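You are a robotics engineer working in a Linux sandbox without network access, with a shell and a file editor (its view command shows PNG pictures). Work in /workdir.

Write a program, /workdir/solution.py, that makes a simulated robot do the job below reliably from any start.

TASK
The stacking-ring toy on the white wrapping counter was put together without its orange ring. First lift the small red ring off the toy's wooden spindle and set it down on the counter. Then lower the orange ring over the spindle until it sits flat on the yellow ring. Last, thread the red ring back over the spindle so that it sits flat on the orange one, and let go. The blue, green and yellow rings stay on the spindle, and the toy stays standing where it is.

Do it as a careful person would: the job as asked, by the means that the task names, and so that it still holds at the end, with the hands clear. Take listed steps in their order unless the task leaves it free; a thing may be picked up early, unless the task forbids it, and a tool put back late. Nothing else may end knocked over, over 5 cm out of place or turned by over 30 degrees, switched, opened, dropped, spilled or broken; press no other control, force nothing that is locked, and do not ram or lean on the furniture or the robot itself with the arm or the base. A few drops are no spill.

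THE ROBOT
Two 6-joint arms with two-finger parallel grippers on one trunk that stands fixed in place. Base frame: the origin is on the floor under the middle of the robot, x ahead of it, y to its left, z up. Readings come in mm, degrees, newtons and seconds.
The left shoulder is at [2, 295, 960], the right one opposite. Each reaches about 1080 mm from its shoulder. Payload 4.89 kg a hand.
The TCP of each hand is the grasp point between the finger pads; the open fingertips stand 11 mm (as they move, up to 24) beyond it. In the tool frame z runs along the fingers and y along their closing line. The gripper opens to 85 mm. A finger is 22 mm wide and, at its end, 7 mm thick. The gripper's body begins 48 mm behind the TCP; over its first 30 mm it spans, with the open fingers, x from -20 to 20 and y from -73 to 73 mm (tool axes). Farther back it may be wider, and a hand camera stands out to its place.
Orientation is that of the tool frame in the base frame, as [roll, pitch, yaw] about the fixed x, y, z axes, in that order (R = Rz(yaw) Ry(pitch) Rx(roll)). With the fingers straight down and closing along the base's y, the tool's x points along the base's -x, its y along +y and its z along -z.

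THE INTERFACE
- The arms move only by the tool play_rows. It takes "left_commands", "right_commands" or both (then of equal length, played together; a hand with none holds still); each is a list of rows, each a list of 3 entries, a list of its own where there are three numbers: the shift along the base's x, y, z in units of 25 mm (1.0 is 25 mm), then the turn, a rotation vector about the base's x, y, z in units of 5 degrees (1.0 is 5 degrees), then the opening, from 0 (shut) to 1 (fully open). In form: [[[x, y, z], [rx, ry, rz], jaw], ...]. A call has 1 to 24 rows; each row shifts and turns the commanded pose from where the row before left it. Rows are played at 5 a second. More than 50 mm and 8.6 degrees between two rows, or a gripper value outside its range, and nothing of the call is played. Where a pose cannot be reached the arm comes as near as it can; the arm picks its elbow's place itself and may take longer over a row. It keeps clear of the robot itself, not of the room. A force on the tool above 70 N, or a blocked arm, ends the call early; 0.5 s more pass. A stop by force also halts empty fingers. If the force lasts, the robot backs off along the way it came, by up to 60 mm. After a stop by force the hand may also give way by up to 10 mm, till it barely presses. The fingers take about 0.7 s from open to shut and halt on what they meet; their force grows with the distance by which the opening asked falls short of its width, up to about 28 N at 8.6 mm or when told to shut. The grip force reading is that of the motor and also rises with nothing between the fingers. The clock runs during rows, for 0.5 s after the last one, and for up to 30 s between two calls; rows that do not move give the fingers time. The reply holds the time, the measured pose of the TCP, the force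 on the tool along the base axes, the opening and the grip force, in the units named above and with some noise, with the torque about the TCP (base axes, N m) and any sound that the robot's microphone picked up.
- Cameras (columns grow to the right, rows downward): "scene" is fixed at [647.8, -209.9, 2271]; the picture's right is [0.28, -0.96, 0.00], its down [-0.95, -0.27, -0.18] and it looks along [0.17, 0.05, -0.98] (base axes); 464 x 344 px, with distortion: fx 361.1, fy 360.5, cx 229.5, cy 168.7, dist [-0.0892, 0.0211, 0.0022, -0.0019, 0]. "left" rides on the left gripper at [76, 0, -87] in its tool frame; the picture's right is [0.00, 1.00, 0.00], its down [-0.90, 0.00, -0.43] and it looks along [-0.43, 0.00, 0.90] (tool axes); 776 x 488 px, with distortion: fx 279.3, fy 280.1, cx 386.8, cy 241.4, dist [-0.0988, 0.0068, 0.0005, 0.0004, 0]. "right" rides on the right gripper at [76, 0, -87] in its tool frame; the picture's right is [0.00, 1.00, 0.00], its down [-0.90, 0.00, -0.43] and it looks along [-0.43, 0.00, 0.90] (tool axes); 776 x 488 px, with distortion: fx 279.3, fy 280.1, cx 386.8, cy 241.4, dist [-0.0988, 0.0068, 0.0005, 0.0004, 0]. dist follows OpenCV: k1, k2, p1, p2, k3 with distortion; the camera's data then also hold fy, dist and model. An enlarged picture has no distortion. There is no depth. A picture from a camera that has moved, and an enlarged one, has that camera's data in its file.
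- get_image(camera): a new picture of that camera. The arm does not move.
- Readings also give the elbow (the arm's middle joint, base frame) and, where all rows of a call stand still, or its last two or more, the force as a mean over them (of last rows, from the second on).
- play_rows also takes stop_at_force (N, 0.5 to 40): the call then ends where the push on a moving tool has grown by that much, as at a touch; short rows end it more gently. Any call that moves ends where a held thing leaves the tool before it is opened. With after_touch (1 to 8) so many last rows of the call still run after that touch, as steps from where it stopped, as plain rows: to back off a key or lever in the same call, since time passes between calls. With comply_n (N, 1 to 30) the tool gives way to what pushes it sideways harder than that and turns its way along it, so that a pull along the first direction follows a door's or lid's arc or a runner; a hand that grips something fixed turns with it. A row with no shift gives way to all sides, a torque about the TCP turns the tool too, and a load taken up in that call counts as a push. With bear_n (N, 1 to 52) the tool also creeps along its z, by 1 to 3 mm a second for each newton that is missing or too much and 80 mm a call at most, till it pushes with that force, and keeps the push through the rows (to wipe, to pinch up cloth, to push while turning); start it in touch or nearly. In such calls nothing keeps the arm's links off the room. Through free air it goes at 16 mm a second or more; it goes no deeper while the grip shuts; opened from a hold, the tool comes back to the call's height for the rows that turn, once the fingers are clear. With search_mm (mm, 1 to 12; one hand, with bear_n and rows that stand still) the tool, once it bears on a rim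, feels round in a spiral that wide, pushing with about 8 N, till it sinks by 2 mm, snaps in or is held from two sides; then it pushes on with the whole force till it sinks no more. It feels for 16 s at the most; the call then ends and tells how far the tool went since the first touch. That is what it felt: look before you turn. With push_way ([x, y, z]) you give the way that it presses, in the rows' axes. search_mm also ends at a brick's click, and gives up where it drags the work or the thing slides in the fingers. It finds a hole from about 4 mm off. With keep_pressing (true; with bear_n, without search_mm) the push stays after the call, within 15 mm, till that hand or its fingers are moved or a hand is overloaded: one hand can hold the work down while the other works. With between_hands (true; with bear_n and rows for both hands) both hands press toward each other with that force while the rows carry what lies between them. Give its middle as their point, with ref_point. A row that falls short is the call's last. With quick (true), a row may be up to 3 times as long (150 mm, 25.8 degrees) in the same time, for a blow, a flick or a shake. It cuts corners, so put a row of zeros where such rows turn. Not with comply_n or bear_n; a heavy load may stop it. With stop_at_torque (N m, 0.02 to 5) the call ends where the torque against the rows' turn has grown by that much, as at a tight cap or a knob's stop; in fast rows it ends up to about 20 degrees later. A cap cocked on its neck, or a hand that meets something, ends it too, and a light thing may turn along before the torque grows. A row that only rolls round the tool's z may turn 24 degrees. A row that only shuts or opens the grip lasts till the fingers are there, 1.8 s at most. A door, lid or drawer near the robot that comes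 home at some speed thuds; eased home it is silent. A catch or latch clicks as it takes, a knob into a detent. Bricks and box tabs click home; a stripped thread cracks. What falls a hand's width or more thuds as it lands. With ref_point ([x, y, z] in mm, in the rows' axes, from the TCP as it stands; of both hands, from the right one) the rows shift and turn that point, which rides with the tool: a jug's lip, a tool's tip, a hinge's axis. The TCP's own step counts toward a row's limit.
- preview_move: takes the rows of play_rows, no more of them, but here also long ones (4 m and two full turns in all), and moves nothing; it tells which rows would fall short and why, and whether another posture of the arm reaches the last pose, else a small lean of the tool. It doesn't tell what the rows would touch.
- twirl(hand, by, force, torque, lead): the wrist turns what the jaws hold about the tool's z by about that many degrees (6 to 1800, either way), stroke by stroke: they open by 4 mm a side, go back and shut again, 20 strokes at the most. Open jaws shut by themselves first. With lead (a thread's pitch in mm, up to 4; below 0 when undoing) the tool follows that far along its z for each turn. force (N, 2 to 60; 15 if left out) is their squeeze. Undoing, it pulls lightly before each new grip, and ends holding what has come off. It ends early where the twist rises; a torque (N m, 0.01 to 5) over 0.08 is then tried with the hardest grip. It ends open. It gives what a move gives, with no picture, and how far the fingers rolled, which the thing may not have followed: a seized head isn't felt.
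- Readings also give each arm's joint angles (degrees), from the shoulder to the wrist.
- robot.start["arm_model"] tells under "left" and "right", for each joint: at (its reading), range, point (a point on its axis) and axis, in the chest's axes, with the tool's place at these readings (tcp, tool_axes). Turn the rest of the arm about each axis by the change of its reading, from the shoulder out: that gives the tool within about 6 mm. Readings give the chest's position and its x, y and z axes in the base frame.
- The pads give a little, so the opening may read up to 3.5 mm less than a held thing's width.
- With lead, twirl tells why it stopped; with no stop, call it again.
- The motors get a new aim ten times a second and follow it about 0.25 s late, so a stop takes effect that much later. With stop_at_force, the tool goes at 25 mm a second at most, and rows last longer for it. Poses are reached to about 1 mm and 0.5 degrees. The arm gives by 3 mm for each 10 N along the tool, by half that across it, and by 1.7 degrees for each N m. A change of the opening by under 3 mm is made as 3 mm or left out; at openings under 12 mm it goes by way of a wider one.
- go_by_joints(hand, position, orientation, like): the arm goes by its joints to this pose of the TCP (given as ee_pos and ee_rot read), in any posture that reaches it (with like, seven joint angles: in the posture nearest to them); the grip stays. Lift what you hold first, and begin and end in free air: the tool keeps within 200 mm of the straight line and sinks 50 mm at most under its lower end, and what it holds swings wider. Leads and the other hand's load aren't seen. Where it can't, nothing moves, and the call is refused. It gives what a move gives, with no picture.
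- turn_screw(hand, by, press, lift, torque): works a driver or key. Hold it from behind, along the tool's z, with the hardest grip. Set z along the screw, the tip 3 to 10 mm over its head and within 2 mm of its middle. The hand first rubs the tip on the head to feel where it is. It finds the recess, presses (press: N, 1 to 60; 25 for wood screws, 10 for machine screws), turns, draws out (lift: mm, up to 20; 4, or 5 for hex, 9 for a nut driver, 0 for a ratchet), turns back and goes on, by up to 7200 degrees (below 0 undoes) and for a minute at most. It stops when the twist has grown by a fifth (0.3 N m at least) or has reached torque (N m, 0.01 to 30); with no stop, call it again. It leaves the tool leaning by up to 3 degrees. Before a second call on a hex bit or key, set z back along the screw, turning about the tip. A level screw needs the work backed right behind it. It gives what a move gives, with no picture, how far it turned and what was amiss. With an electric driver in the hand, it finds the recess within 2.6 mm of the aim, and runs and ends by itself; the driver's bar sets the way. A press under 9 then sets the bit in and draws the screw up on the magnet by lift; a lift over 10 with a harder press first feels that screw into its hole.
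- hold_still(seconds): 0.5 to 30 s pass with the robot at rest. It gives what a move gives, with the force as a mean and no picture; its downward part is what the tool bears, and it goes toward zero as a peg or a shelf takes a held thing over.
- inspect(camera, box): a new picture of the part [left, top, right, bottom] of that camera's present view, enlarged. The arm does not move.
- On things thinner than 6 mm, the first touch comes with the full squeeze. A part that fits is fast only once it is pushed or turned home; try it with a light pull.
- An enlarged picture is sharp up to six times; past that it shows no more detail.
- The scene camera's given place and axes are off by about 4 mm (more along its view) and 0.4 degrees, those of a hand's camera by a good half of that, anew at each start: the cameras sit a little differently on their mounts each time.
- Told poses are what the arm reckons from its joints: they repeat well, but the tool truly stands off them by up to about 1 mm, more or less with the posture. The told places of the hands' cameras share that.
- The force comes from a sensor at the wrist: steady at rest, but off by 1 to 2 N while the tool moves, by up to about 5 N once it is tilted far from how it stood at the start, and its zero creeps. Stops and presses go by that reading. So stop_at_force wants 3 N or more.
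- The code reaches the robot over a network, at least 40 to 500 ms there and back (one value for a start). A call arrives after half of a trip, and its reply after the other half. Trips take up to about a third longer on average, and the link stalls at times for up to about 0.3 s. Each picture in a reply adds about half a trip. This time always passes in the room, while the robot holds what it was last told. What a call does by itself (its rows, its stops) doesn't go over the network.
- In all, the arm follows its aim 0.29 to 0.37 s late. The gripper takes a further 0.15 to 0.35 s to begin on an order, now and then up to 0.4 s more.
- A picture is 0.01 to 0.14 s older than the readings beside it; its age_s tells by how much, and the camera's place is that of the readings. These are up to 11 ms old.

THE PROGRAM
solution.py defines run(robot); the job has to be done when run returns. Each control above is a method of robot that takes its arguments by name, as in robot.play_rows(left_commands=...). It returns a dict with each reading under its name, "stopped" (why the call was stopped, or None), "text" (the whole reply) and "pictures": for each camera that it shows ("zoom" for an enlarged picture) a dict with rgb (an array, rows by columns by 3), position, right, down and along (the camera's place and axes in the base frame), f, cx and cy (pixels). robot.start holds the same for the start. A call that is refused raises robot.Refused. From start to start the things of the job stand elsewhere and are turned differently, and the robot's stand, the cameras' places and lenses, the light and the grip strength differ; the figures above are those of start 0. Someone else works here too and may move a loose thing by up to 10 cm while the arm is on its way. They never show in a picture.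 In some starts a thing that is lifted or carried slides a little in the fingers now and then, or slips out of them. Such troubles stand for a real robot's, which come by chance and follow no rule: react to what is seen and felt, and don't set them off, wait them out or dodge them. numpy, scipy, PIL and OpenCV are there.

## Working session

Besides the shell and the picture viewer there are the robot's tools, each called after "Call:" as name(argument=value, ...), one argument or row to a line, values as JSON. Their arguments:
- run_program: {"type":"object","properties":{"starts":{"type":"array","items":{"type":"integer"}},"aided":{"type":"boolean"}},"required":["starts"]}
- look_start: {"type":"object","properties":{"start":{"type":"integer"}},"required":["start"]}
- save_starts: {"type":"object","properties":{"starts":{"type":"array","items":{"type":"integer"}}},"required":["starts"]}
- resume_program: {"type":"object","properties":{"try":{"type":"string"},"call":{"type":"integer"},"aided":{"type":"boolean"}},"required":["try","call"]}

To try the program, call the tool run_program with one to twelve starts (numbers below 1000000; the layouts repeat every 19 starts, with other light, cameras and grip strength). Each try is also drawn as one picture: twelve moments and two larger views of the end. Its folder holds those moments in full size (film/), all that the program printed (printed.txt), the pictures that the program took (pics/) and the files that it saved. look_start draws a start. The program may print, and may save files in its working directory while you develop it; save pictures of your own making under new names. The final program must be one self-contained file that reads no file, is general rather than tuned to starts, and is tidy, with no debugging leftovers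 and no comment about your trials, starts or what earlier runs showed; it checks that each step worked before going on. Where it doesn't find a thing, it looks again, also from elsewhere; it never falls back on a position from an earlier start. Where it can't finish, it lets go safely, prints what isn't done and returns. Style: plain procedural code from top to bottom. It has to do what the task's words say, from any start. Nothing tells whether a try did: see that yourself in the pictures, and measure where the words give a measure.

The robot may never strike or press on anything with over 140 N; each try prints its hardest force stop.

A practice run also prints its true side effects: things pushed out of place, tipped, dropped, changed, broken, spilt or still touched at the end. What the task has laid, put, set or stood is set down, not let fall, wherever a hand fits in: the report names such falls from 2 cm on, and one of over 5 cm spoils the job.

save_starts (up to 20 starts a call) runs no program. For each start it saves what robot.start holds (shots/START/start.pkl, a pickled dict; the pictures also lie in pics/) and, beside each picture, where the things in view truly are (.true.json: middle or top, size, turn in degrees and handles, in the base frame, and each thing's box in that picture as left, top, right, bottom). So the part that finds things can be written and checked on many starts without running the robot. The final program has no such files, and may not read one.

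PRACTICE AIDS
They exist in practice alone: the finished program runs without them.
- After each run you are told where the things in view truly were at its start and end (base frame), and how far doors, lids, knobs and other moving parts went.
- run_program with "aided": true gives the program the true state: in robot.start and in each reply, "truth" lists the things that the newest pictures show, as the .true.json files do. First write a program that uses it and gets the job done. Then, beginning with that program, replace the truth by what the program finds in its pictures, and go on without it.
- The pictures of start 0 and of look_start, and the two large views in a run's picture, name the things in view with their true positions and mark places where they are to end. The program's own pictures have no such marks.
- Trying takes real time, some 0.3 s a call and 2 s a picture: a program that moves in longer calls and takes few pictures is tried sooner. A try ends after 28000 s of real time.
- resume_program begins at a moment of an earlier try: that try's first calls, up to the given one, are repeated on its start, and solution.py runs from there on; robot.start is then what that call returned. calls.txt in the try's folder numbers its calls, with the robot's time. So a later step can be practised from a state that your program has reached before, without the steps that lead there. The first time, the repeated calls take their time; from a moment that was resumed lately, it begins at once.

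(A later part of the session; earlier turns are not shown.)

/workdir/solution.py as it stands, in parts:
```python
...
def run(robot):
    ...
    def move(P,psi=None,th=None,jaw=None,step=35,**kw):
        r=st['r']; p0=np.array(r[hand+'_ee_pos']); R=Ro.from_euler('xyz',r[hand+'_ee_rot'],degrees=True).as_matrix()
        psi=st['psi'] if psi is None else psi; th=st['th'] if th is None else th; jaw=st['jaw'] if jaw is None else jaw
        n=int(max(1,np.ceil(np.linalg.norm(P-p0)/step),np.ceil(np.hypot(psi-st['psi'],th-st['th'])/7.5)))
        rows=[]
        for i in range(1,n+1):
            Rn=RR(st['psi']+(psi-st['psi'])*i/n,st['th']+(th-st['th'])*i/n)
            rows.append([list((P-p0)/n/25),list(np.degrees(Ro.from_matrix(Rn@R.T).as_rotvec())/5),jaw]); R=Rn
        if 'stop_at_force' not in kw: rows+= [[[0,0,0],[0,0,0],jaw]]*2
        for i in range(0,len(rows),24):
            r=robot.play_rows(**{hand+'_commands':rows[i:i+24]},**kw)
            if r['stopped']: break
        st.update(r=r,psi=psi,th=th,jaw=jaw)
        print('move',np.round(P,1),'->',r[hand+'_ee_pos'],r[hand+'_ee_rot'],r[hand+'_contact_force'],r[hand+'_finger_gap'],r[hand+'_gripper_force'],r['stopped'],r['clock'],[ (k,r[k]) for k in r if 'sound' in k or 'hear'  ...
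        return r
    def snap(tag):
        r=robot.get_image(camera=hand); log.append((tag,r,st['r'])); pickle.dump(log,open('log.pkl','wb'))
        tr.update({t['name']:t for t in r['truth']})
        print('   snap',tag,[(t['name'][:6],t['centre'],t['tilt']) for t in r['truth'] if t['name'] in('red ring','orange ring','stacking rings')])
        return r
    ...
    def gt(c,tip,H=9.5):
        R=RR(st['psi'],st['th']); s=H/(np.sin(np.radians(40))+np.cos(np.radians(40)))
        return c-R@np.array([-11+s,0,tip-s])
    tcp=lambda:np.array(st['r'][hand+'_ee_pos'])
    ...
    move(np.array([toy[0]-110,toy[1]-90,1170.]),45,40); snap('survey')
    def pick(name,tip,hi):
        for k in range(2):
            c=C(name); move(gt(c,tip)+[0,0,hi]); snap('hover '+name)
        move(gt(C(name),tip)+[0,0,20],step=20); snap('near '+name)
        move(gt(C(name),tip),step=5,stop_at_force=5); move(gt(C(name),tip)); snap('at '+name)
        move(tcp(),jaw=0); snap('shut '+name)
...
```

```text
   snap over red ring [('red ri', [911.0, -50.0, 1058.0], 0), ('orange', [766.0, 122.0, 911.0], 0), ('stacki', [910.0, -50.0, 967.0], 0)]
move [ 907.2  -53.3 1019.9] -> [907.2, -53.2, 1019.3] [180.0, -39.7, 44.7] [-1.4, 1.0, 0.5] 56.4 41.5 None 94.9 []
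   snap seated red ring [('red ri', [911.0, -50.0, 1006.0], 0), ('orange', [766.0, 122.0, 911.0], 0), ('stacki', [910.0, -50.0, 967.0], 0)]
move [ 907.2  -53.2 1019.3] -> [907.2, -53.4, 1019.6] [180.0, -40.2, 45.2] [-1.4, 1.0, 0.8] 85.2 0.1 None 96.5 []
move [ 907.2  -53.4 1099.6] -> [907.3, -53.2, 1099.4] [-180.0, -39.7, 44.7] [-2.3, 1.0, -0.1] 85.2 0.0 None 98.8 []
   snap left red ring [('red ri', [910.0, -50.0, 988.0], 0), ('orange', [766.0, 122.0, 911.0], 0), ('stacki', [910.0, -50.0, 967.0], 0)]
move [ 827.3 -133.2 1099.4] -> [827.7, -133.5, 1099.3] [180.0, -40.2, 45.2] [-1.6, 1.3, 0.6] 85.2 0.1 None 101.0 []
   snap check red ring [('red ri', [910.0, -50.0, 988.0], 0), ('orange', [766.0, 122.0, 911.0], 0), ('stacki', [910.0, -50.0, 967.0], 0)]

start 7: the program ran to its end; ended at 113 s after 77 calls; force stops 0; side effects: ring toy orange tipped; ring toy orange was dropped, not set down; ring toy red was dropped, not set down; red ring was let fall 6 cm into its place; picture: runs/003_start7/film.png
truly, at the start (base frame, mm): red ring middle [810.0, 0.0, 988.0], turned -90.0 degrees; wrapping counter top [910.0, -50.0, 900.0], turned -90.0 degrees; orange ring middle [678.0, -96.0, 911.0], turned -22.0 degrees; stacking rings middle [810.0, 0.0, 967.0], turned -90.0 degrees
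truly, at the end (base frame, mm): red ring middle [810.0, -1.0, 988.0], turned -95.0 degrees; wrapping counter top [910.0, -50.0, 900.0], turned -90.0 degrees; orange ring middle [1064.0, -26.0, 911.0], turned -165.0 degrees; stacking rings middle [810.0, 0.0, 967.0], turned -90.0 degrees; yellow ring middle [810.0, 0.0, 967.0], turned -90.0 degrees; green ring middle [810.0, 0.0, 945.0], turned -90.0 degrees; blue ring middle [810.0, 0.0, 924.0], turned -90.0 degrees; gift card middle [760.0, -300.0, 900.0], turned -90.0 degrees; birthday stamp middle [960.0, -300.0, 939.0], turned -90.0 degrees
truly, parts that move: top wrapping unit drawer slides from 0 (shut) to 475 (open) mm: 0 at the start, 0 to 0 on the way, 0 at the end; ink pad lid turns from 0 (shut) to 180 (open) degrees: 179.3 at the start, 179.3 to 179.3 on the way, 179.3 at the end; second wrapping unit drawer slides from 0 (shut) to 475 (open) mm: 0 at the start, 0 to 0 on the way, 0 at the end
7.0], 0)]
move [ 806.4   -4.6 1000.7] -> [806.5, -5.2, 1000.8] [-179.9, -39.7, 44.8] [0.9, 2.5, -0.2] 84.8 0.1 None 86.7 []
move [ 806.4   -4.6 1000.7] -> [806.3, -4.1, 1000.6] [-179.9, -39.7, 44.8] [1.0, 1.9, -0.8] 84.8 0.1 None 88.3 []
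   snap at red ring [('red ri', [810.0, -1.0, 988.0], 0), ('orange', [810.0, 0.0, 1010.0], 0), ('stacki', [810.0, 0.0, 967.0], 0)]
move [ 806.3   -4.1 1000.6] -> [806.2, -4.2, 1000.5] [-179.9, -40.5, 45.2] [0.8, 2.4, -0.7] 66.4 24.1 None 90.9 []
   snap shut red ring [('red ri', [810.0, -1.0, 988.0], 0), ('orange', [810.0, 0.0, 1010.0], 0), ('stacki', [810.0, 0.0, 967.0], 0)]
move [ 806.2   -4.2 1070.7] -> [806.6, -3.9, 1070.5] [179.7, -40.1, 45.0] [0.9, 2.3, -1.3] 66.4 23.8 None 93.7 []
   snap up red ring [('red ri', [810.0, -1.0, 988.0], 0), ('orange', [810.0, 0.0, 1080.0], 1), ('stacki', [810.0, 0.0, 967.0], 0)]
move [ 760.4  -49.6 1070.7] -> [759.7, -50.3, 1070.0] [-179.9, -39.8, 45.2] [1.1, 2.4, -1.1] 66.4 24.1 None 96.3 []
   snap beside red ring [('red ri', [810.0, -1.0, 988.0], 0), ('orange', [764.0, -46.0, 1079.0], 1), ('stacki', [810.0, 0.0, 967.0], 0)]
move [ 809.4   -7.6 1070.7] -> [809.8, -6.8, 1071.4] [-179.9, -39.8, 44.7] [1.2, 2.0, -1.3] 66.4 23.4 None 98.9 []
   snap off red ring [('red ri', [810.0, -1.0, 988.0], 0), ('orange', [814.0, -3.0, 1081.0], 1), ('stacki', [810.0, 0.0, 967.0], 0)]
move [ 809.8   -5.8 1141.4] -> [809.4, -5.8, 1141.6] [179.7, -40.1, 45.5] [0.6, 2.5, -1.7] 66.4 23.8 None 101.3 []
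   snap over red ring [('red ri', [810.0, -1.0, 988.0], 0), ('orange', [814.0, -2.0, 1149.0], 1), ('stacki', [810.0, 0.0, 967.0], 0)]
move [ 809.4   -5.8 1089.6] -> [809.5, -6.0, 1089.4] [179.7, -40.1, 45.0] [1.1, 2.6, -1.1] 66.4 24.1 None 105.2 []
   snap seated red ring [('red ri', [810.0, -1.0, 988.0], 0), ('orange', [814.0, -2.0, 1096.0], 1), ('stacki', [810.0, 0.0, 967.0], 0)]
move [ 809.5   -6.  1089.4] -> [809.5, -6.1, 1089.7] [-179.4, -40.1, 44.4] [1.0, 2.3, -0.7] 85.2 0.1 None 107.2 [('heard', 'thud')]
move [ 809.5   -6.1 1169.7] -> [810.0, -6.1, 1169.3] [-179.8, -39.8, 45.2] [1.2, 2.1, -0.7] 85.2 0.1 None 109.8 []
   snap left red ring [('red ri', [810.0, -1.0, 988.0], 0), ('orange', [1064.0, -26.0, 911.0], 180), ('stacki', [810.0, 0.0, 967.0], 0)]
move [ 730.   -86.1 1169.3] -> [729.6, -85.8, 1169.3] [179.7, -40.1, 45.0] [1.2, 2.5, -1.0] 85.2 0.0 None 112.4 []
   snap check red ring [('red ri', [810.0, -1.0, 988.0], 0), ('orange', [1064.0, -26.0, 911.0], 180), ('stacki', [810.0, 0.0, 967.0], 0)]

start 9: the program ran to its end; ended at 104 s after 77 calls; force stops 0; side effects: none; picture: runs/003_start9/film.png
truly, at the start (base frame, mm): red ring middle [860.0, -100.0, 988.0], turned -90.0 degrees; wrapping counter top [960.0, -150.0, 900.0], turned -90.0 degrees; orange ring middle [699.0, 46.0, 911.0], turned -49.0 degrees; stacking rings middle [860.0, -100.0, 967.0], turned -90.0 degrees
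truly, at the end (base frame, mm): red ring middle [860.0, -100.0, 1010.0], turned -91.0 degrees; wrapping counter top [960.0, -150.0, 900.0], turned -90.0 degrees; orange ring middle [860.0, -100.0, 988.0], turned -49.0 degrees; stacking rings middle [860.0, -100.0, 967.0], turned -90.0 degrees; yellow ring middle [860.0, -100.0, 967.0], turned -90.0 degrees; green ring middle [860.0, -100.0, 945.0], turned -90.0 degrees; blue ring middle [860.0, -100.0, 924.0], turned -90.0 degrees; gift card middle [810.0, -400.0, 900.0], turned -90.0 degrees; birthday stamp middle [1010.0, -400.0, 939.0], turned -90.0 degrees; top wrapping unit drawer middle [907.0, -450.0, 779.0], slid to 0.0 (shut 0.0, open 475.0)
truly, parts that move: top wrapping unit drawer slides from 0 (shut) to 475 (open) mm: 0 at the start, 0 to 0 on the way, 0 at the end; ink pad lid turns from 0 (shut) to 180 (open) degrees: 179.3 at the start, 179.3 to 179.3 on the way, 179.3 at the end; second wrapping unit drawer slides from 0 (shut) to 475 (open) mm: 0 at the start, 0 to 0 on the way, 0 at the end; cleaning cupboard door turns from 0 (shut) to 108 (open) degrees: 0 at the start, 0 to 0 on the way, 0 at the end
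3] 84.7 0.1 None 81.8 []
   snap at red ring [('red ri', [860.0, -230.0, 911.0], 0), ('orange', [860.0, -100.0, 988.0], 0), ('stacki', [860.0, -100.0, 967.0], 0)]
move [ 856.7 -233.9  924. ] -> [856.8, -233.4, 923.8] [179.9, -39.5, 45.4] [0.4, 0.3, -1.8] 57.0 33.4 None 84.0 []
   snap shut red ring [('red ri', [861.0, -230.0, 911.0], 0), ('orange', [860.0, -100.0, 988.0], 0), ('stacki', [860.0, -100.0, 967.0], 0)]
move [ 856.8 -233.4 1070.7] -> [856.4, -233.0, 1070.6] [179.6, -40.1, 45.1] [0.9, 0.0, -1.5] 57.0 33.6 None 87.4 []
   snap up red ring [('red ri', [861.0, -230.0, 1057.0], 1), ('orange', [860.0, -100.0, 988.0], 0), ('stacki', [860.0, -100.0, 967.0], 0)]
move [ 810.4 -149.6 1070.7] -> [810.5, -149.9, 1071.1] [-179.8, -39.9, 44.7] [0.3, -0.3, -1.5] 57.0 33.7 None 89.8 []
   snap beside red ring [('red ri', [815.0, -147.0, 1058.0], 1), ('orange', [860.0, -100.0, 988.0], 0), ('stacki', [860.0, -100.0, 967.0], 0)]
move [ 859.4 -107.6 1070.7] -> [859.1, -107.1, 1070.7] [180.0, -40.5, 45.0] [0.0, 0.0, -1.2] 57.0 33.9 None 92.0 []
   snap off red ring [('red ri', [864.0, -104.0, 1057.0], 1), ('orange', [860.0, -100.0, 988.0], 0), ('stacki', [860.0, -100.0, 967.0], 0)]
move [ 855.1 -103.1 1071.7] -> [855.1, -103.6, 1071.5] [179.7, -40.0, 45.2] [0.1, -0.1, -1.0] 56.2 33.6 None 93.6 []
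   snap over red ring [('red ri', [860.0, -100.0, 1058.0], 1), ('orange', [860.0, -100.0, 988.0], 0), ('stacki', [860.0, -100.0, 967.0], 0)]
move [ 855.1 -103.6 1019.5] -> [855.4, -103.4, 1023.1] [-179.7, -39.8, 44.9] [-0.3, 0.2, 0.5] 56.2 34.0 stopped in row 13 (right hand): the force on the tool changed by as much as was asked; the commanded pose now lies on the row's line, as far along as the tool got 97.4 []
   snap seated red ring [('red ri', [860.0, -100.0, 1010.0], 0), ('orange', [860.0, -100.0, 988.0], 0), ('stacki', [860.0, -100.0, 967.0], 0)]
move [ 855.4 -103.4 1023.1] -> [855.4, -103.4, 1023.2] [-179.7, -39.8, 44.8] [-0.3, -0.3, -0.7] 85.1 0.0 None 99.0 []
move [ 855.4 -103.4 1103.2] -> [855.3, -103.4, 1102.7] [179.7, -40.0, 45.2] [0.2, 0.1, -1.0] 85.1 0.0 None 101.3 []
   snap left red ring [('red ri', [860.0, -100.0, 1010.0], 0), ('orange', [860.0, -100.0, 988.0], 0), ('stacki', [860.0, -100.0, 967.0], 0)]
move [ 775.3 -183.4 1102.7] -> [775.2, -183.2, 1102.8] [-180.0, -40.1, 44.9] [0.4, 0.8, -0.7] 85.1 0.0 None 103.6 []
   snap check red ring [('red ri', [860.0, -100.0, 1010.0], 0), ('orange', [860.0, -100.0, 988.0], 0), ('stacki', [860.0, -100.0, 967.0], 0)]

start 10: the program ran to its end; ended at 99 s after 77 calls; force stops 0; side effects: none; picture: runs/003_start10/film.png
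truly, at the start (base frame, mm): red ring middle [810.0, -50.0, 988.0], turned -90.0 degrees; wrapping counter top [910.0, -100.0, 900.0], turned -90.0 degrees; orange ring middle [742.0, -170.0, 911.0], turned 5.0 degrees; stacking rings middle [810.0, -50.0, 967.0], turned -90.0 degrees; gift card middle [760.0, -350.0, 900.0], turned -90.0 degrees; scrap of brown paper middle [730.0, -561.0, 905.0], its own corners [[664.0, -527.0, 901.0], [715.0, -633.0, 900.0], [796.0, -594.0, 900.0], [745.0, -488.0, 901.0]], 100% lying open
truly, at the end (base frame, mm): red ring middle [811.0, -50.0, 1010.0], turned -91.0 degrees; wrapping counter top [910.0, -100.0, 900.0], turned -90.0 degrees; orange ring middle [811.0, -50.0, 988.0], turned 8.0 degrees; stacking rings middle [810.0, -50.0, 967.0], turned -90.0 degrees; yellow ring middle [810.0, -50.0, 967.0], turned -90.0 degrees; green ring middle [810.0, -50.0, 945.0], turned -90.0 degrees; blue ring middle [810.0, -50.0, 924.0], turned -90.0 degrees; gift card middle [760.0, -350.0, 900.0], turned -90.0 degrees; birthday stamp middle [960.0, -350.0, 939.0], turned -90.0 degrees; top wrapping unit drawer middle [857.0, -400.0, 779.0], slid to 0.0 (shut 0.0, open 475.0)
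truly, parts that move: top wrapping unit drawer slides from 0 (shut) to 475 (open) mm: 0 at the start, 0 to 0 on the way, 0 at the end; ink pad lid turns from 0 (shut) to 180 (open) degrees: 179.3 at the start, 179.3 to 179.3 on the way, 179.3 at the end; second wrapping unit drawer slides from 0 (shut) to 475 (open) mm: 0 at the start, 0 to 0 on the way, 0 at the end
0, 923.8] [179.6, -40.2, 45.0] [1.9, 1.7, 0.9] 85.2 0.1 None 77.6 []
   snap at red ring [('red ri', [810.0, -180.0, 911.0], 0), ('orange', [811.0, -50.0, 988.0], 0), ('stacki', [810.0, -50.0, 967.0], 0)]
move [ 806.5 -184.   923.8] -> [806.8, -184.1, 924.1] [180.0, -40.0, 45.1] [2.7, 1.7, 3.3] 56.4 23.8 None 79.8 []
   snap shut red ring [('red ri', [810.0, -180.0, 911.0], 0), ('orange', [811.0, -50.0, 988.0], 0), ('stacki', [810.0, -50.0, 967.0], 0)]
move [ 806.8 -184.1 1070.7] -> [806.6, -184.0, 1070.6] [180.0, -40.0, 45.2] [1.8, 1.2, -0.2] 56.4 23.4 None 83.2 []
   snap up red ring [('red ri', [810.0, -180.0, 1057.0], 0), ('orange', [811.0, -50.0, 988.0], 0), ('stacki', [810.0, -50.0, 967.0], 0)]
move [ 760.4  -99.6 1070.7] -> [760.1, -99.1, 1070.9] [-179.9, -40.0, 44.6] [1.8, 0.8, 0.0] 56.4 23.9 None 85.6 []
   snap beside red ring [('red ri', [764.0, -96.0, 1057.0], 0), ('orange', [811.0, -50.0, 988.0], 0), ('stacki', [810.0, -50.0, 967.0], 0)]
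move [ 809.4  -57.6 1070.7] -> [809.3, -57.7, 1070.7] [180.0, -40.0, 45.1] [1.2, 1.1, -0.1] 56.4 23.6 None 87.7 []
   snap off red ring [('red ri', [813.0, -54.0, 1057.0], 0), ('orange', [811.0, -50.0, 988.0], 0), ('stacki', [810.0, -50.0, 967.0], 0)]
move [ 806.3  -53.7 1071.7] -> [806.6, -53.5, 1071.7] [180.0, -40.0, 45.1] [2.0, 1.3, 0.2] 56.4 23.7 None 89.3 []
   snap over red ring [('red ri', [811.0, -50.0, 1058.0], 0), ('orange', [811.0, -50.0, 988.0], 0), ('stacki', [810.0, -50.0, 967.0], 0)]
move [ 806.6  -53.5 1019.7] -> [806.5, -53.5, 1023.0] [180.0, -40.1, 45.1] [1.9, 1.3, 1.7] 56.4 23.7 stopped in row 13 (right hand): the force on the tool changed by as much as was asked; the commanded pose now lies on the row's line, as far along as the tool got 93.0 []
   snap seated red ring [('red ri', [811.0, -50.0, 1010.0], 0), ('orange', [811.0, -50.0, 988.0], 0), ('stacki', [810.0, -50.0, 967.0], 0)]
move [ 806.5  -53.5 1023. ] -> [806.5, -53.4, 1022.9] [179.7, -39.8, 45.0] [1.6, 1.3, 0.7] 85.2 0.1 None 94.6 []
move [ 806.5  -53.4 1102.9] -> [806.5, -53.5, 1103.2] [179.8, -39.8, 45.0] [1.7, 1.3, -0.3] 85.2 0.1 None 97.0 []
   snap left red ring [('red ri', [811.0, -50.0, 1010.0], 0), ('orange', [811.0, -50.0, 988.0], 0), ('stacki', [810.0, -50.0, 967.0], 0)]
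move [ 726.5 -133.5 1103.2] -> [726.2, -133.6, 1103.1] [-179.4, -40.0, 44.8] [2.1, 1.4, 0.6] 85.2 0.0 None 99.1 []
   snap check red ring [('red ri', [811.0, -50.0, 1010.0], 0), ('orange', [811.0, -50.0, 988.0], 0), ('stacki', [810.0, -50.0, 967.0], 0)]

start 15: the program ran to its end; ended at 123 s after 77 calls; force stops 0; side effects: none; picture: runs/003_start15/film.png
truly, at the start (base frame, mm): red ring middle [810.0, 0.0, 988.0], turned -90.0 degrees; wrapping counter top [910.0, -50.0, 900.0], turned -90.0 degrees; orange ring middle [641.0, -22.0, 911.0], turned -172.0 degrees; stacking rings middle [810.0, 0.0, 967.0], turned -90.0 degrees
truly, at the end (base frame, mm): red ring middle [810.0, 0.0, 1010.0], turned -91.0 degrees; wrapping counter top [910.0, -50.0, 900.0], turned -90.0 degrees; orange ring middle [810.0, 0.0, 988.0], turned -172.0 degrees; stacking rings middle [810.0, 0.0, 967.0], turned -90.0 degrees; yellow ring middle [810.0, 0.0, 967.0], turned -90.0 degrees; green ring middle [810.0, 0.0, 945.0], turned -90.0 degrees; blue ring middle [810.0, 0.0, 924.0], turned -90.0 degrees; gift card middle [760.0, -300.0, 900.0], turned -90.0 degrees; birthday stamp middle [960.0, -300.0, 939.0], turned -90.0 degrees; top wrapping unit drawer middle [857.0, -350.0, 779.0], slid to 0.0 (shut 0.0, open 475.0)
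truly, parts that move: top wrapping unit drawer slides from 0 (shut) to 475 (open) mm: 0 at the start, 0 to 0 on the way, 0 at the end; ink pad lid turns from 0 (shut) to 180 (open) degrees: 179.3 at the start, 179.3 to 179.3 on the way, 179.3 at the end; second wrapping unit drawer slides from 0 (shut) to 475 (open) mm: 0 at the start, 0 to 0 on the way, 0 at the end
23.7] -> [805.8, -133.4, 923.8] [179.8, -40.1, 44.8] [-0.9, -0.3, 0.6] 84.9 0.0 None 95.9 []
   snap at red ring [('red ri', [810.0, -130.0, 911.0], 0), ('orange', [810.0, 0.0, 988.0], 0), ('stacki', [810.0, 0.0, 967.0], 0)]
move [ 805.8 -133.4  923.8] -> [805.8, -133.4, 923.8] [179.8, -40.1, 45.3] [-0.5, 0.1, 2.7] 56.4 33.7 None 98.8 []
   snap shut red ring [('red ri', [810.0, -129.0, 911.0], 0), ('orange', [810.0, 0.0, 988.0], 0), ('stacki', [810.0, 0.0, 967.0], 0)]
move [ 805.8 -133.4 1070.7] -> [806.0, -133.4, 1070.6] [-179.6, -39.9, 44.9] [-1.0, -0.8, -0.8] 56.4 33.1 None 102.7 []
   snap up red ring [('red ri', [810.0, -129.0, 1057.0], 1), ('orange', [810.0, 0.0, 988.0], 0), ('stacki', [810.0, 0.0, 967.0], 0)]
move [ 760.4  -49.6 1070.7] -> [760.6, -49.5, 1070.5] [179.8, -40.1, 44.7] [-0.7, -1.1, 0.1] 56.4 33.4 None 105.7 []
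   snap beside red ring [('red ri', [765.0, -45.0, 1057.0], 0), ('orange', [810.0, 0.0, 988.0], 0), ('stacki', [810.0, 0.0, 967.0], 0)]
move [ 809.4   -7.6 1070.7] -> [809.5, -7.3, 1070.7] [179.9, -39.9, 45.1] [-1.3, -0.8, -0.6] 56.4 33.6 None 108.5 []
   snap off red ring [('red ri', [813.0, -3.0, 1058.0], 0), ('orange', [810.0, 0.0, 988.0], 0), ('stacki', [810.0, 0.0, 967.0], 0)]
move [ 806.5   -4.3 1070.7] -> [806.4, -4.3, 1070.6] [179.9, -39.9, 45.1] [-0.9, -1.2, -0.1] 56.4 33.6 None 110.7 []
   snap over red ring [('red ri', [810.0, 0.0, 1057.0], 0), ('orange', [810.0, 0.0, 988.0], 0), ('stacki', [810.0, 0.0, 967.0], 0)]
move [ 806.4   -4.3 1018.6] -> [806.6, -4.1, 1022.9] [179.8, -40.0, 45.1] [-0.7, -0.4, 1.4] 56.4 34.2 stopped in row 13 (right hand): the force on the tool changed by as much as was asked; the commanded pose now lies on the row's line, as far along as the tool got 114.9 []
   snap seated red ring [('red ri', [810.0, 0.0, 1010.0], 0), ('orange', [810.0, 0.0, 988.0], 0), ('stacki', [810.0, 0.0, 967.0], 0)]
move [ 806.6   -4.1 1022.9] -> [806.6, -4.1, 1022.9] [179.9, -40.0, 45.1] [-1.0, -0.6, 0.4] 85.2 0.2 None 117.2 []
move [ 806.6   -4.1 1102.9] -> [806.6, -4.1, 1103.1] [-179.5, -40.1, 44.7] [-0.7, -0.7, -0.6] 85.2 0.1 None 119.8 []
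   snap left red ring [('red ri', [810.0, 0.0, 1010.0], 0), ('orange', [810.0, 0.0, 988.0], 0), ('stacki', [810.0, 0.0, 967.0], 0)]
move [ 726.6  -84.1 1103.1] -> [726.2, -84.0, 1103.2] [-179.9, -39.8, 44.8] [-0.7, -0.2, 0.2] 85.2 0.1 None 122.6 []
   snap check red ring [('red ri', [810.0, 0.0, 1010.0], 0), ('orange', [810.0, 0.0, 988.0], 0), ('stacki', [810.0, 0.0, 967.0], 0)]

start 16: the program ran to its end; ended at 105 s after 77 calls; force stops 0; side effects: none; picture: runs/003_start16/film.png
truly, at the start (base frame, mm): red ring middle [910.0, 0.0, 988.0], turned -90.0 degrees; wrapping counter top [1010.0, -50.0, 900.0], turned -90.0 degrees; orange ring middle [748.0, 257.0, 911.0], turned -121.0 degrees; stacking rings middle [910.0, 0.0, 967.0], turned -90.0 degrees
truly, at the end (base frame, mm): red ring middle [910.0, 1.0, 1010.0], turned -91.0 degrees; wrapping counter top [1010.0, -50.0, 900.0], turned -90.0 degrees; orange ring middle [910.0, 0.0, 988.0], turned -121.0 degrees; stacking rings middle [910.0, 0.0, 967.0], turned -90.0 degrees; yellow ring middle [910.0, 0.0, 967.0], turned -90.0 degrees; green ring middle [910.0, 0.0, 945.0], turned -90.0 degrees; blue ring middle [910.0, 0.0, 924.0], turned -90.0 degrees; gift card middle [860.0, -300.0, 900.0], turned -90.0 degrees; birthday stamp middle [1060.0, -300.0, 939.0], turned -90.0 degrees; top wrapping unit drawer middle [957.0, -350.0, 779.0], slid to 0.0 (shut 0.0, open 475.0)
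truly, parts that move: top wrapping unit drawer slides from 0 (shut) to 475 (open) mm: 0 at the start, 0 to 0 on the way, 0 at the end; ink pad lid turns from 0 (shut) to 180 (open) degrees: 179.3 at the start, 179.3 to 179.3 on the way, 179.3 at the end; second wrapping unit drawer slides from 0 (shut) to 475 (open) mm: 0 at the start, 0 to 0 on the way, 0 at the end; cleaning cupboard door turns from 0 (shut) to 108 (open) degrees: 0 at the start, 0 to 0 on the way, 0 at the end
.6  923.7] -> [907.1, -132.7, 923.1] [180.0, -40.0, 45.2] [-0.7, 0.2, -0.3] 85.3 0.1 None 82.9 []
   snap at red ring [('red ri', [911.0, -130.0, 911.0], 0), ('orange', [910.0, 0.0, 988.0], 0), ('stacki', [910.0, 0.0, 967.0], 0)]
move [ 907.1 -132.7  923.1] -> [906.9, -132.8, 923.4] [-179.9, -40.0, 45.2] [-0.6, 0.3, -0.3] 56.4 40.4 None 85.1 []
   snap shut red ring [('red ri', [910.0, -130.0, 911.0], 0), ('orange', [910.0, 0.0, 988.0], 0), ('stacki', [910.0, 0.0, 967.0], 0)]
move [ 906.9 -132.8 1070.7] -> [906.8, -133.0, 1070.8] [-179.9, -39.9, 44.7] [-0.8, 0.3, -1.7] 56.4 40.9 None 88.5 []
   snap up red ring [('red ri', [910.0, -130.0, 1058.0], 0), ('orange', [910.0, 0.0, 988.0], 0), ('stacki', [910.0, 0.0, 967.0], 0)]
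move [ 860.4  -49.6 1070.7] -> [860.7, -49.7, 1070.9] [179.5, -39.8, 45.6] [-0.4, 0.0, -1.3] 56.4 41.0 None 90.8 []
   snap beside red ring [('red ri', [864.0, -47.0, 1058.0], 1), ('orange', [910.0, 0.0, 988.0], 0), ('stacki', [910.0, 0.0, 967.0], 0)]
move [ 909.4   -7.6 1070.7] -> [909.0, -7.7, 1070.1] [179.9, -40.3, 45.0] [-0.8, 0.2, -1.1] 56.4 40.6 None 93.2 []
   snap off red ring [('red ri', [912.0, -5.0, 1058.0], 0), ('orange', [910.0, 0.0, 988.0], 0), ('stacki', [910.0, 0.0, 967.0], 0)]
move [ 907.    -2.7 1070.1] -> [907.6, -2.3, 1070.4] [-179.9, -39.8, 44.8] [-0.7, 0.1, -1.1] 56.4 40.5 None 94.8 []
   snap over red ring [('red ri', [910.0, 1.0, 1058.0], 0), ('orange', [910.0, 0.0, 988.0], 0), ('stacki', [910.0, 0.0, 967.0], 0)]
move [ 907.6   -2.3 1018.4] -> [907.6, -2.4, 1022.3] [-179.9, -40.0, 44.8] [-0.9, 0.2, 0.5] 56.4 40.5 stopped in row 13 (right hand): the force on the tool changed by as much as was asked; the commanded pose now lies on the row's line, as far along as the tool got 98.6 []
   snap seated red ring [('red ri', [910.0, 1.0, 1010.0], 0), ('orange', [910.0, 0.0, 988.0], 0), ('stacki', [910.0, 0.0, 967.0], 0)]
move [ 907.6   -2.4 1022.3] -> [907.6, -2.3, 1022.4] [-179.9, -40.0, 44.8] [-0.6, 0.3, -0.3] 85.3 0.1 None 100.2 []
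move [ 907.6   -2.3 1102.4] -> [907.2, -2.2, 1102.2] [-179.9, -40.0, 45.3] [-0.8, 0.3, -1.0] 85.3 0.1 None 102.5 []
   snap left red ring [('red ri', [910.0, 1.0, 1010.0], 0), ('orange', [910.0, 0.0, 988.0], 0), ('stacki', [910.0, 0.0, 967.0], 0)]
move [ 827.2  -82.2 1102.2] -> [827.0, -82.6, 1102.2] [-179.9, -40.0, 44.8] [-0.8, 0.3, -0.8] 85.3 0.1 None 104.7 []
   snap check red ring [('red ri', [910.0, 1.0, 1010.0], 0), ('orange', [910.0, 0.0, 988.0], 0), ('stacki', [910.0, 0.0, 967.0], 0)]

start 17: the program ran to its end; ended at 99 s after 77 calls; force stops 0; side effects: orange ring was let fall 3 cm into its place; picture: runs/003_start17/film.png
truly, at the start (base frame, mm): red ring middle [860.0, -50.0, 988.0], turned -90.0 degrees; wrapping counter top [960.0, -100.0, 900.0], turned -90.0 degrees; orange ring middle [705.0, -142.0, 911.0], turned -5.0 degrees; stacking rings middle [860.0, -50.0, 967.0], turned -90.0 degrees
truly, at the end (base frame, mm): red ring middle [863.0, -181.0, 911.0], turned -100.0 degrees; wrapping counter top [960.0, -100.0, 900.0], turned -90.0 degrees; orange ring middle [709.0, -144.0, 911.0], turned -2.0 degrees; stacking rings middle [860.0, -50.0, 967.0], turned -90.0 degrees; yellow ring middle [860.0, -50.0, 967.0], turned -90.0 degrees; green ring middle [860.0, -50.0, 945.0], turned -90.0 degrees; blue ring middle [860.0, -50.0, 924.0], turned -90.0 degrees
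truly, parts that move: top wrapping unit drawer slides from 0 (shut) to 475 (open) mm: 0 at the start, 0 to 0 on the way, 0 at the end; ink pad lid turns from 0 (shut) to 180 (open) degrees: 179.3 at the start, 179.3 to 179.3 on the way, 179.3 at the end; second wrapping unit drawer slides from 0 (shut) to 475 (open) mm: 0 at the start, 0 to 0 on the way, 0 at the end
 76.1 []
move [ 856.4 -184.6  923.7] -> [856.5, -184.5, 923.3] [-179.5, -40.2, 44.6] [1.9, 1.5, -0.3] 85.2 0.2 None 77.5 []
   snap at red ring [('red ri', [860.0, -181.0, 911.0], 0), ('orange', [709.0, -144.0, 911.0], 0), ('stacki', [860.0, -50.0, 967.0], 0)]
move [ 856.5 -184.5  923.3] -> [856.4, -184.5, 924.3] [179.5, -40.0, 45.3] [2.3, 1.5, 2.5] 54.9 20.9 None 79.8 []
   snap shut red ring [('red ri', [860.0, -181.0, 911.0], 0), ('orange', [709.0, -144.0, 911.0], 0), ('stacki', [860.0, -50.0, 967.0], 0)]
move [ 856.4 -184.5 1070.7] -> [856.4, -184.3, 982.9] [-179.9, -39.9, 44.9] [2.1, 1.2, -1.1] 9.3 1.7 stopped in row 5 (right hand): the held thing left the tool; the commanded pose is now the measured one 81.6 []
   snap up red ring [('red ri', [863.0, -181.0, 911.0], 0), ('orange', [709.0, -144.0, 911.0], 0), ('stacki', [860.0, -50.0, 967.0], 0)]
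move [ 810.4  -99.6 1070.7] -> [810.1, -100.0, 1070.4] [-179.8, -40.0, 44.8] [2.0, 1.5, -0.8] 0.0 15.6 None 84.4 []
   snap beside red ring [('red ri', [863.0, -181.0, 911.0], 0), ('orange', [709.0, -144.0, 911.0], 0), ('stacki', [860.0, -50.0, 967.0], 0)]
move [ 859.4  -57.6 1070.7] -> [859.3, -57.1, 1070.7] [179.8, -40.1, 45.1] [1.7, 1.3, -0.7] 0.0 14.9 None 86.6 []
   snap off red ring [('red ri', [863.0, -181.0, 911.0], 0), ('orange', [709.0, -144.0, 911.0], 0), ('stacki', [860.0, -50.0, 967.0], 0)]
move [ 856.3   73.9 1217.7] -> [856.3, 73.4, 1217.5] [179.8, -40.0, 45.1] [2.4, 1.3, -0.6] 0.0 15.0 None 89.2 []
   snap over red ring [('red ri', [863.0, -181.0, 911.0], 0), ('orange', [709.0, -144.0, 911.0], 0), ('stacki', [860.0, -50.0, 967.0], 0)]
move [ 856.3   73.4 1165.5] -> [856.4, 73.4, 1165.5] [-179.7, -39.8, 44.8] [1.9, 1.2, -0.5] 0.0 14.9 None 92.8 []
   snap seated red ring [('red ri', [863.0, -181.0, 911.0], 0), ('orange', [709.0, -144.0, 911.0], 0), ('stacki', [860.0, -50.0, 967.0], 0)]
move [ 856.4   73.4 1165.5] -> [856.3, 73.2, 1165.7] [179.7, -40.1, 45.2] [1.8, 1.5, -0.2] 85.2 0.0 None 94.4 []
move [ 856.3   73.2 1245.7] -> [856.1, 73.4, 1245.5] [-179.8, -39.8, 44.8] [1.8, 1.5, -0.9] 85.2 0.1 None 96.7 []
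   snap left red ring [('red ri', [863.0, -181.0, 911.0], 0), ('orange', [709.0, -144.0, 911.0], 0), ('stacki', [860.0, -50.0, 967.0], 0)]
move [ 776.1   -6.6 1245.5] -> [776.0, -6.6, 1245.2] [-179.9, -40.2, 45.3] [1.6, 1.5, -0.6] 85.2 0.0 None 98.9 []
   snap check red ring [('red ri', [863.0, -181.0, 911.0], 0), ('orange', [709.0, -144.0, 911.0], 0), ('stacki', [860.0, -50.0, 967.0], 0)]
```

```bash
cd /workdir; cat > dev/show.py <<'E'
import pickle,sys,numpy as np
from scipy.spatial.transform import Rotation as Ro
for s in sys.argv[1:]:
    print('==',s)
    for tag,r,m in pickle.load(open(f'runs/003_start{s}/log.pkl','rb')):
        if tag.split()[0] in('hover','near','left','check','survey'): continue
        T={t['name']:t for t in r['truth']}
        n='orange ring' if 'orange' in tag else 'red ring'
        if n not in T: continue
        R=Ro.from_euler('xyz',m['right_ee_rot'],degrees=True).as_matrix()
        print(f"{tag:20s} t={m['clock']} z={m['right_ee_pos'][2]} in-tool",np.round(R.T@(np.array(T[n]['centre'])-m['right_ee_pos']),0),'tilt',T[n]['tilt'],'yaw',T[n]['yaw'],'gap',m['right_finger_gap'],m['right_gripper_force'],(m['stopped'] or '')[:60])
E
python3 dev/show.py 1 6 7 17 | cut -c1-170 | grep -v -E "^(beside|off|over|seated).*gap 0.0"
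```

```text
== 1
at red ring          t=19.6 z=1001.0 in-tool [-4. -1. 13.] tilt 0 yaw -90.0 gap 85.3 0.0 
shut red ring        t=22.0 z=1001.1 in-tool [-4.  1. 13.] tilt 0 yaw -90.0 gap 56.7 40.5 
lifted               t=25.4 z=1071.2 in-tool [-4.  1. 14.] tilt 0 yaw -90.0 gap 56.7 40.6 
carried              t=28.0 z=1071.2 in-tool [-68. -16. 129.] tilt 90 yaw -154.0 gap 45.6 0.0 stopped in row 9 (right hand): the held thing left the tool;
down                 t=33.5 z=925.6 in-tool [ 24. -18.  18.] tilt 90 yaw -157.0 gap 0.0 33.2 stopped in row 9 (right hand): the force on the tool changed
at orange ring       t=48.7 z=921.9 in-tool [-4. -0. 10.] tilt 0 yaw -88.0 gap 85.3 0.1 
shut orange ring     t=51.1 z=922.0 in-tool [-4.  1. 11.] tilt 0 yaw -88.0 gap 69.7 40.9 
up orange ring       t=54.7 z=1068.0 in-tool [-3.  1. 11.] tilt 0 yaw -92.0 gap 68.9 37.6 
beside orange ring   t=57.6 z=1068.6 in-tool [-4.  2. 12.] tilt 1 yaw -92.0 gap 68.9 38.0 
off orange ring      t=60.0 z=1068.1 in-tool [-4.  1. 11.] tilt 0 yaw -92.0 gap 68.9 37.2 
over orange ring     t=61.8 z=1069.0 in-tool [-4.  1. 11.] tilt 0 yaw -92.0 gap 68.9 38.2 
seated orange ring   t=66.8 z=999.5 in-tool [-4.  1. 12.] tilt 0 yaw -92.0 gap 68.9 38.1 stopped in row 19 (right hand): the force on the tool change
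at red ring          t=83.9 z=939.8 in-tool [-5.  0. 13.] tilt 90 yaw 157.0 gap 85.3 0.1 
shut red ring        t=86.4 z=940.0 in-tool [-4.  1. 14.] tilt 90 yaw 157.0 gap 61.3 39.9 
up red ring          t=89.8 z=1069.9 in-tool [-3.  1. 13.] tilt 90 yaw 157.0 gap 61.3 40.7 
beside red ring      t=92.0 z=1071.1 in-tool [-4.  1. 13.] tilt 91 yaw 156.0 gap 61.3 40.7 
off red ring         t=94.3 z=1070.6 in-tool [-4.  1. 13.] tilt 86 yaw 157.0 gap 61.3 40.9 
over red ring        t=96.1 z=1070.5 in-tool [-4.  1. 13.] tilt 87 yaw 156.0 gap 61.3 40.5 
seated red ring      t=99.1 z=1039.4 in-tool [-4.  2. 13.] tilt 87 yaw 156.0 gap 61.3 40.5 stopped in row 10 (right hand): the force on the tool change
== 6
at red ring          t=18.3 z=1000.6 in-tool [-5. -0. 13.] tilt 0 yaw -90.0 gap 85.2 0.1 
shut red ring        t=20.5 z=1001.0 in-tool [-5. -0. 13.] tilt 0 yaw -90.0 gap 56.8 41.4 
lifted               t=23.6 z=1070.9 in-tool [-5. -0. 13.] tilt 0 yaw -90.0 gap 56.8 41.6 
carried              t=26.4 z=1071.2 in-tool [-4. -0. 12.] tilt 0 yaw -90.0 gap 56.8 41.8 
down                 t=31.8 z=923.4 in-tool [-4. -0. 12.] tilt 0 yaw -90.0 gap 56.8 41.8 stopped in row 10 (right hand): the force on the tool change
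at orange ring       t=46.5 z=921.8 in-tool [-5. -0. 10.] tilt 0 yaw -133.0 gap 85.2 0.1 
shut orange ring     t=48.7 z=921.8 in-tool [-5. -0. 10.] tilt 0 yaw -133.0 gap 67.2 41.5 
up orange ring       t=51.2 z=1044.2 in-tool [-72.  -2. 114.] tilt 0 yaw -136.0 gap 48.4 2.0 stopped in row 9 (right hand): the held thing left the tool;
at red ring          t=79.6 z=924.3 in-tool [-5.  1. 13.] tilt 0 yaw -90.0 gap 85.2 0.1 
shut red ring        t=81.8 z=924.3 in-tool [-5.  1. 13.] tilt 0 yaw -91.0 gap 56.4 41.5 
up red ring          t=85.2 z=1069.8 in-tool [-5.  0. 14.] tilt 0 yaw -91.0 gap 56.4 41.5 
beside red ring      t=87.6 z=1070.6 in-tool [-5.  1. 14.] tilt 0 yaw -91.0 gap 56.4 41.4 
off red ring         t=89.7 z=1070.2 in-tool [-5. -0. 13.] tilt 0 yaw -91.0 gap 56.4 41.3 
over red ring        t=91.3 z=1071.9 in-tool [-5.  0. 14.] tilt 0 yaw -91.0 gap 56.4 41.9 
seated red ring      t=94.9 z=1019.3 in-tool [-5.  0. 13.] tilt 0 yaw -91.0 gap 56.4 41.5 
== 7
at red ring          t=20.7 z=1000.7 in-tool [-4. -0. 13.] tilt 0 yaw -90.0 gap 85.2 0.1 
shut red ring        t=23.4 z=1000.8 in-tool [-4. -0. 13.] tilt 0 yaw -90.0 gap 56.8 24.0 
lifted               t=26.8 z=1070.8 in-tool [-50.   0.  66.] tilt 0 yaw -95.0 gap 44.4 1.6 stopped in row 11 (right hand): the held thing left the tool
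carried              t=30.0 z=1071.2 in-tool [ 20. -92. 126.] tilt 0 yaw -95.0 gap 0.0 19.4 
down                 t=35.8 z=925.6 in-tool [114. -91.  14.] tilt 0 yaw -95.0 gap 0.0 19.3 stopped in row 9 (right hand): the force on the tool changed
at orange ring       t=51.9 z=921.6 in-tool [-4. -0. 10.] tilt 0 yaw -22.0 gap 84.8 0.0 
shut orange ring     t=54.5 z=920.9 in-tool [-4. -0. 10.] tilt 0 yaw -22.0 gap 68.0 23.5 
up orange ring       t=58.3 z=1069.5 in-tool [-4.  0. 10.] tilt 1 yaw -22.0 gap 68.0 24.0 
beside orange ring   t=61.1 z=1068.0 in-tool [-3. -0. 11.] tilt 2 yaw -27.0 gap 66.8 20.8 
off orange ring      t=63.7 z=1068.3 in-tool [-3.  0. 11.] tilt 2 yaw -27.0 gap 66.8 21.3 
over orange ring     t=65.7 z=1068.4 in-tool [-3.  0. 11.] tilt 2 yaw -27.0 gap 66.8 20.8 
seated orange ring   t=69.7 z=1023.6 in-tool [-6. -0. 13.] tilt 1 yaw -27.0 gap 66.8 20.6 stopped in row 14 (right hand): the force on the tool change
at red ring          t=88.3 z=1000.6 in-tool [-4.  0. 13.] tilt 0 yaw -95.0 gap 84.8 0.1 
shut red ring        t=90.9 z=1000.5 in-tool [-4.  0. 13.] tilt 0 yaw -95.0 gap 66.4 24.1 
up red ring          t=93.7 z=1070.5 in-tool [-50.   0.  66.] tilt 0 yaw -95.0 gap 66.4 23.8 
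beside red ring      t=96.3 z=1070.0 in-tool [  2.   1. 108.] tilt 0 yaw -95.0 gap 66.4 24.1 
off red ring         t=98.9 z=1071.4 in-tool [-50.  -4.  67.] tilt 0 yaw -95.0 gap 66.4 23.4 
over red ring        t=101.3 z=1141.6 in-tool [-96.  -4. 120.] tilt 0 yaw -95.0 gap 66.4 23.8 
seated red ring      t=105.2 z=1089.4 in-tool [-62.  -4.  80.] tilt 0 yaw -95.0 gap 66.4 24.1 
== 17
at red ring          t=18.4 z=1000.4 in-tool [-4.  0. 13.] tilt 0 yaw -90.0 gap 85.2 0.0 
shut red ring        t=20.6 z=1001.0 in-tool [-5.  0. 13.] tilt 0 yaw -90.0 gap 56.7 20.4 
lifted               t=23.8 z=1071.0 in-tool [-4. -0. 13.] tilt 0 yaw -90.0 gap 56.7 20.6 
carried              t=26.6 z=1070.7 in-tool [-4.  1. 13.] tilt 0 yaw -90.0 gap 56.7 20.1 
down                 t=31.1 z=956.2 in-tool [-26.  -0.  38.] tilt 0 yaw -100.0 gap 0.0 16.6 
at orange ring       t=45.2 z=921.5 in-tool [-5.  0. 10.] tilt 0 yaw -5.0 gap 84.9 0.2 
shut orange ring     t=47.5 z=921.7 in-tool [-5.  0. 10.] tilt 0 yaw -5.0 gap 70.1 20.8 
up orange ring       t=49.4 z=1000.0 in-tool [-54.   4.  71.] tilt 0 yaw -2.0 gap 44.3 2.3 stopped in row 6 (right hand): the held thing left the tool;
at red ring          t=77.5 z=923.3 in-tool [-4.  0. 13.] tilt 0 yaw -100.0 gap 85.2 0.2 
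shut red ring        t=79.8 z=924.3 in-tool [-5. -0. 13.] tilt 0 yaw -100.0 gap 54.9 20.9 
up red ring          t=81.6 z=982.9 in-tool [-41.   2.  60.] tilt 0 yaw -100.0 gap 9.3 1.7 stopped in row 5 (right hand): the held thing left the tool;
```

```bash
cd /workdir; cp solution.py dev/explore2.py; python3 - <<'E'
s=open('dev/explore2.py').read()
s=s[:s.index("    def pick(name")]
s=s.replace("print('move'","0 and print('move'").replace("        print('   snap'","        0 and print('   snap'")
s=s.replace("s=H/(np.sin(np.radians(40))+np.cos(np.radians(40)))\n        return c-R@np.array([-11+s,0,tip-s])","s=H/(np.sin(np.radians(40))+np.cos(np.radians(40)))\n        return c-R@(np.array([-11+s,0,tip-s]) if st['th'] else np.array([0,0,tip-H]))")
s+='''
    out=open('out.txt','w')
    name='orange ring'
    for th in (0,40,0,40):
        snap('x'); c=C(name)
        move(np.r_[c[:2],1050],th=th,jaw=1); snap('x'); c=C(name)
        move(gt(c,16.8)+[0,0,20]); move(gt(c,16.8),step=5); move(gt(c,16.8)); move(tcp(),jaw=0)
        p0=tcp()
        for k,dz in enumerate([0,10,20,30,40,50,60,70,80,70,60,50,40,30,20,10]):
            r=move(p0+[0,0,dz]); T={t['name']:t for t in r['truth']}[name]
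            R=Ro.from_euler('xyz',r['right_ee_rot'],degrees=True).as_matrix()
            print(th,dz,r['clock'],np.round(R.T@(np.array(T['centre'])-tcp())).astype(int),T['tilt'],T['yaw'],r['right_finger_gap'],r['right_gripper_force'],(r['stopped']or'')[:20],file=out,flush=True)
            if r['right_finger_gap']<55: break
        else: move(p0+[0,0,-6],step=3,stop_at_force=4)
        move(tcp(),jaw=1); move(np.r_[tcp()[:2],1050])
'''
open('solution.py','w').write(s)
E
```

```text
(no output)
```

Call:
run_program(
  starts=[17,7],
  aided=true,
)

```text
start 17: the program ran to its end; ended at 159 s after 108 calls; force stops 0; side effects: none; picture: runs/004_start17/film.png
truly, at the start (base frame, mm): red ring middle [860.0, -50.0, 988.0], turned -90.0 degrees; wrapping counter top [960.0, -100.0, 900.0], turned -90.0 degrees; orange ring middle [705.0, -142.0, 911.0], turned -5.0 degrees; stacking rings middle [860.0, -50.0, 967.0], turned -90.0 degrees
truly, at the end (base frame, mm): red ring middle [860.0, -50.0, 988.0], turned -90.0 degrees; wrapping counter top [960.0, -100.0, 900.0], turned -90.0 degrees; orange ring middle [704.0, -142.0, 911.0], turned 9.0 degrees; stacking rings middle [860.0, -50.0, 967.0], turned -90.0 degrees; yellow ring middle [860.0, -50.0, 967.0], turned -90.0 degrees; green ring middle [860.0, -50.0, 945.0], turned -90.0 degrees; blue ring middle [860.0, -50.0, 924.0], turned -90.0 degrees; gift card middle [810.0, -350.0, 900.0], turned -90.0 degrees; birthday stamp middle [1010.0, -350.0, 939.0], turned -90.0 degrees; top wrapping unit drawer middle [907.0, -400.0, 779.0], slid to 0.0 (shut 0.0, open 475.0); scrap of brown paper middle [780.0, -561.0, 905.0], its own corners [[714.0, -527.0, 901.0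], [765.0, -633.0, 900.0], [846.0, -594.0, 900.0], [795.0, -488.0, 901.0]], 100% lying open
truly, parts that move: top wrapping unit drawer slides from 0 (shut) to 475 (open) mm: 0 at the start, 0 to 0 on the way, 0 at the end; second wrapping unit drawer slides from 0 (shut) to 475 (open) mm: 0 at the start, 0 to 0 on the way, 0 at the end

start 7: the program ran to its end; ended at 176 s after 108 calls; force stops 0; side effects: none; picture: runs/004_start7/film.png
truly, at the start (base frame, mm): red ring middle [810.0, 0.0, 988.0], turned -90.0 degrees; wrapping counter top [910.0, -50.0, 900.0], turned -90.0 degrees; orange ring middle [678.0, -96.0, 911.0], turned -22.0 degrees; stacking rings middle [810.0, 0.0, 967.0], turned -90.0 degrees
truly, at the end (base frame, mm): red ring middle [810.0, 0.0, 988.0], turned -90.0 degrees; wrapping counter top [910.0, -50.0, 900.0], turned -90.0 degrees; orange ring middle [675.0, -97.0, 911.0], turned -27.0 degrees; stacking rings middle [810.0, 0.0, 967.0], turned -90.0 degrees; yellow ring middle [810.0, 0.0, 967.0], turned -90.0 degrees; green ring middle [810.0, 0.0, 945.0], turned -90.0 degrees; blue ring middle [810.0, 0.0, 924.0], turned -90.0 degrees; gift card middle [760.0, -300.0, 900.0], turned -90.0 degrees; birthday stamp middle [960.0, -300.0, 939.0], turned -90.0 degrees; top wrapping unit drawer middle [857.0, -350.0, 779.0], slid to 0.0 (shut 0.0, open 475.0); scrap of brown paper middle [730.0, -511.0, 905.0], its own corners [[664.0, -477.0, 901.0], [715.0, -583.0, 900.0], [796.0, -544.0, 900.0], [745.0, -438.0, 901.0]], 100% lying open; ink pad middle [924.0, -440.0, 906.0], turned -90.0 degrees
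truly, parts that move: top wrapping unit drawer slides from 0 (shut) to 475 (open) mm: 0 at the start, 0 to 0 on the way, 0 at the end; second wrapping unit drawer slides from 0 (shut) to 475 (open) mm: 0 at the start, 0 to 0 on the way, 0 at the end
```

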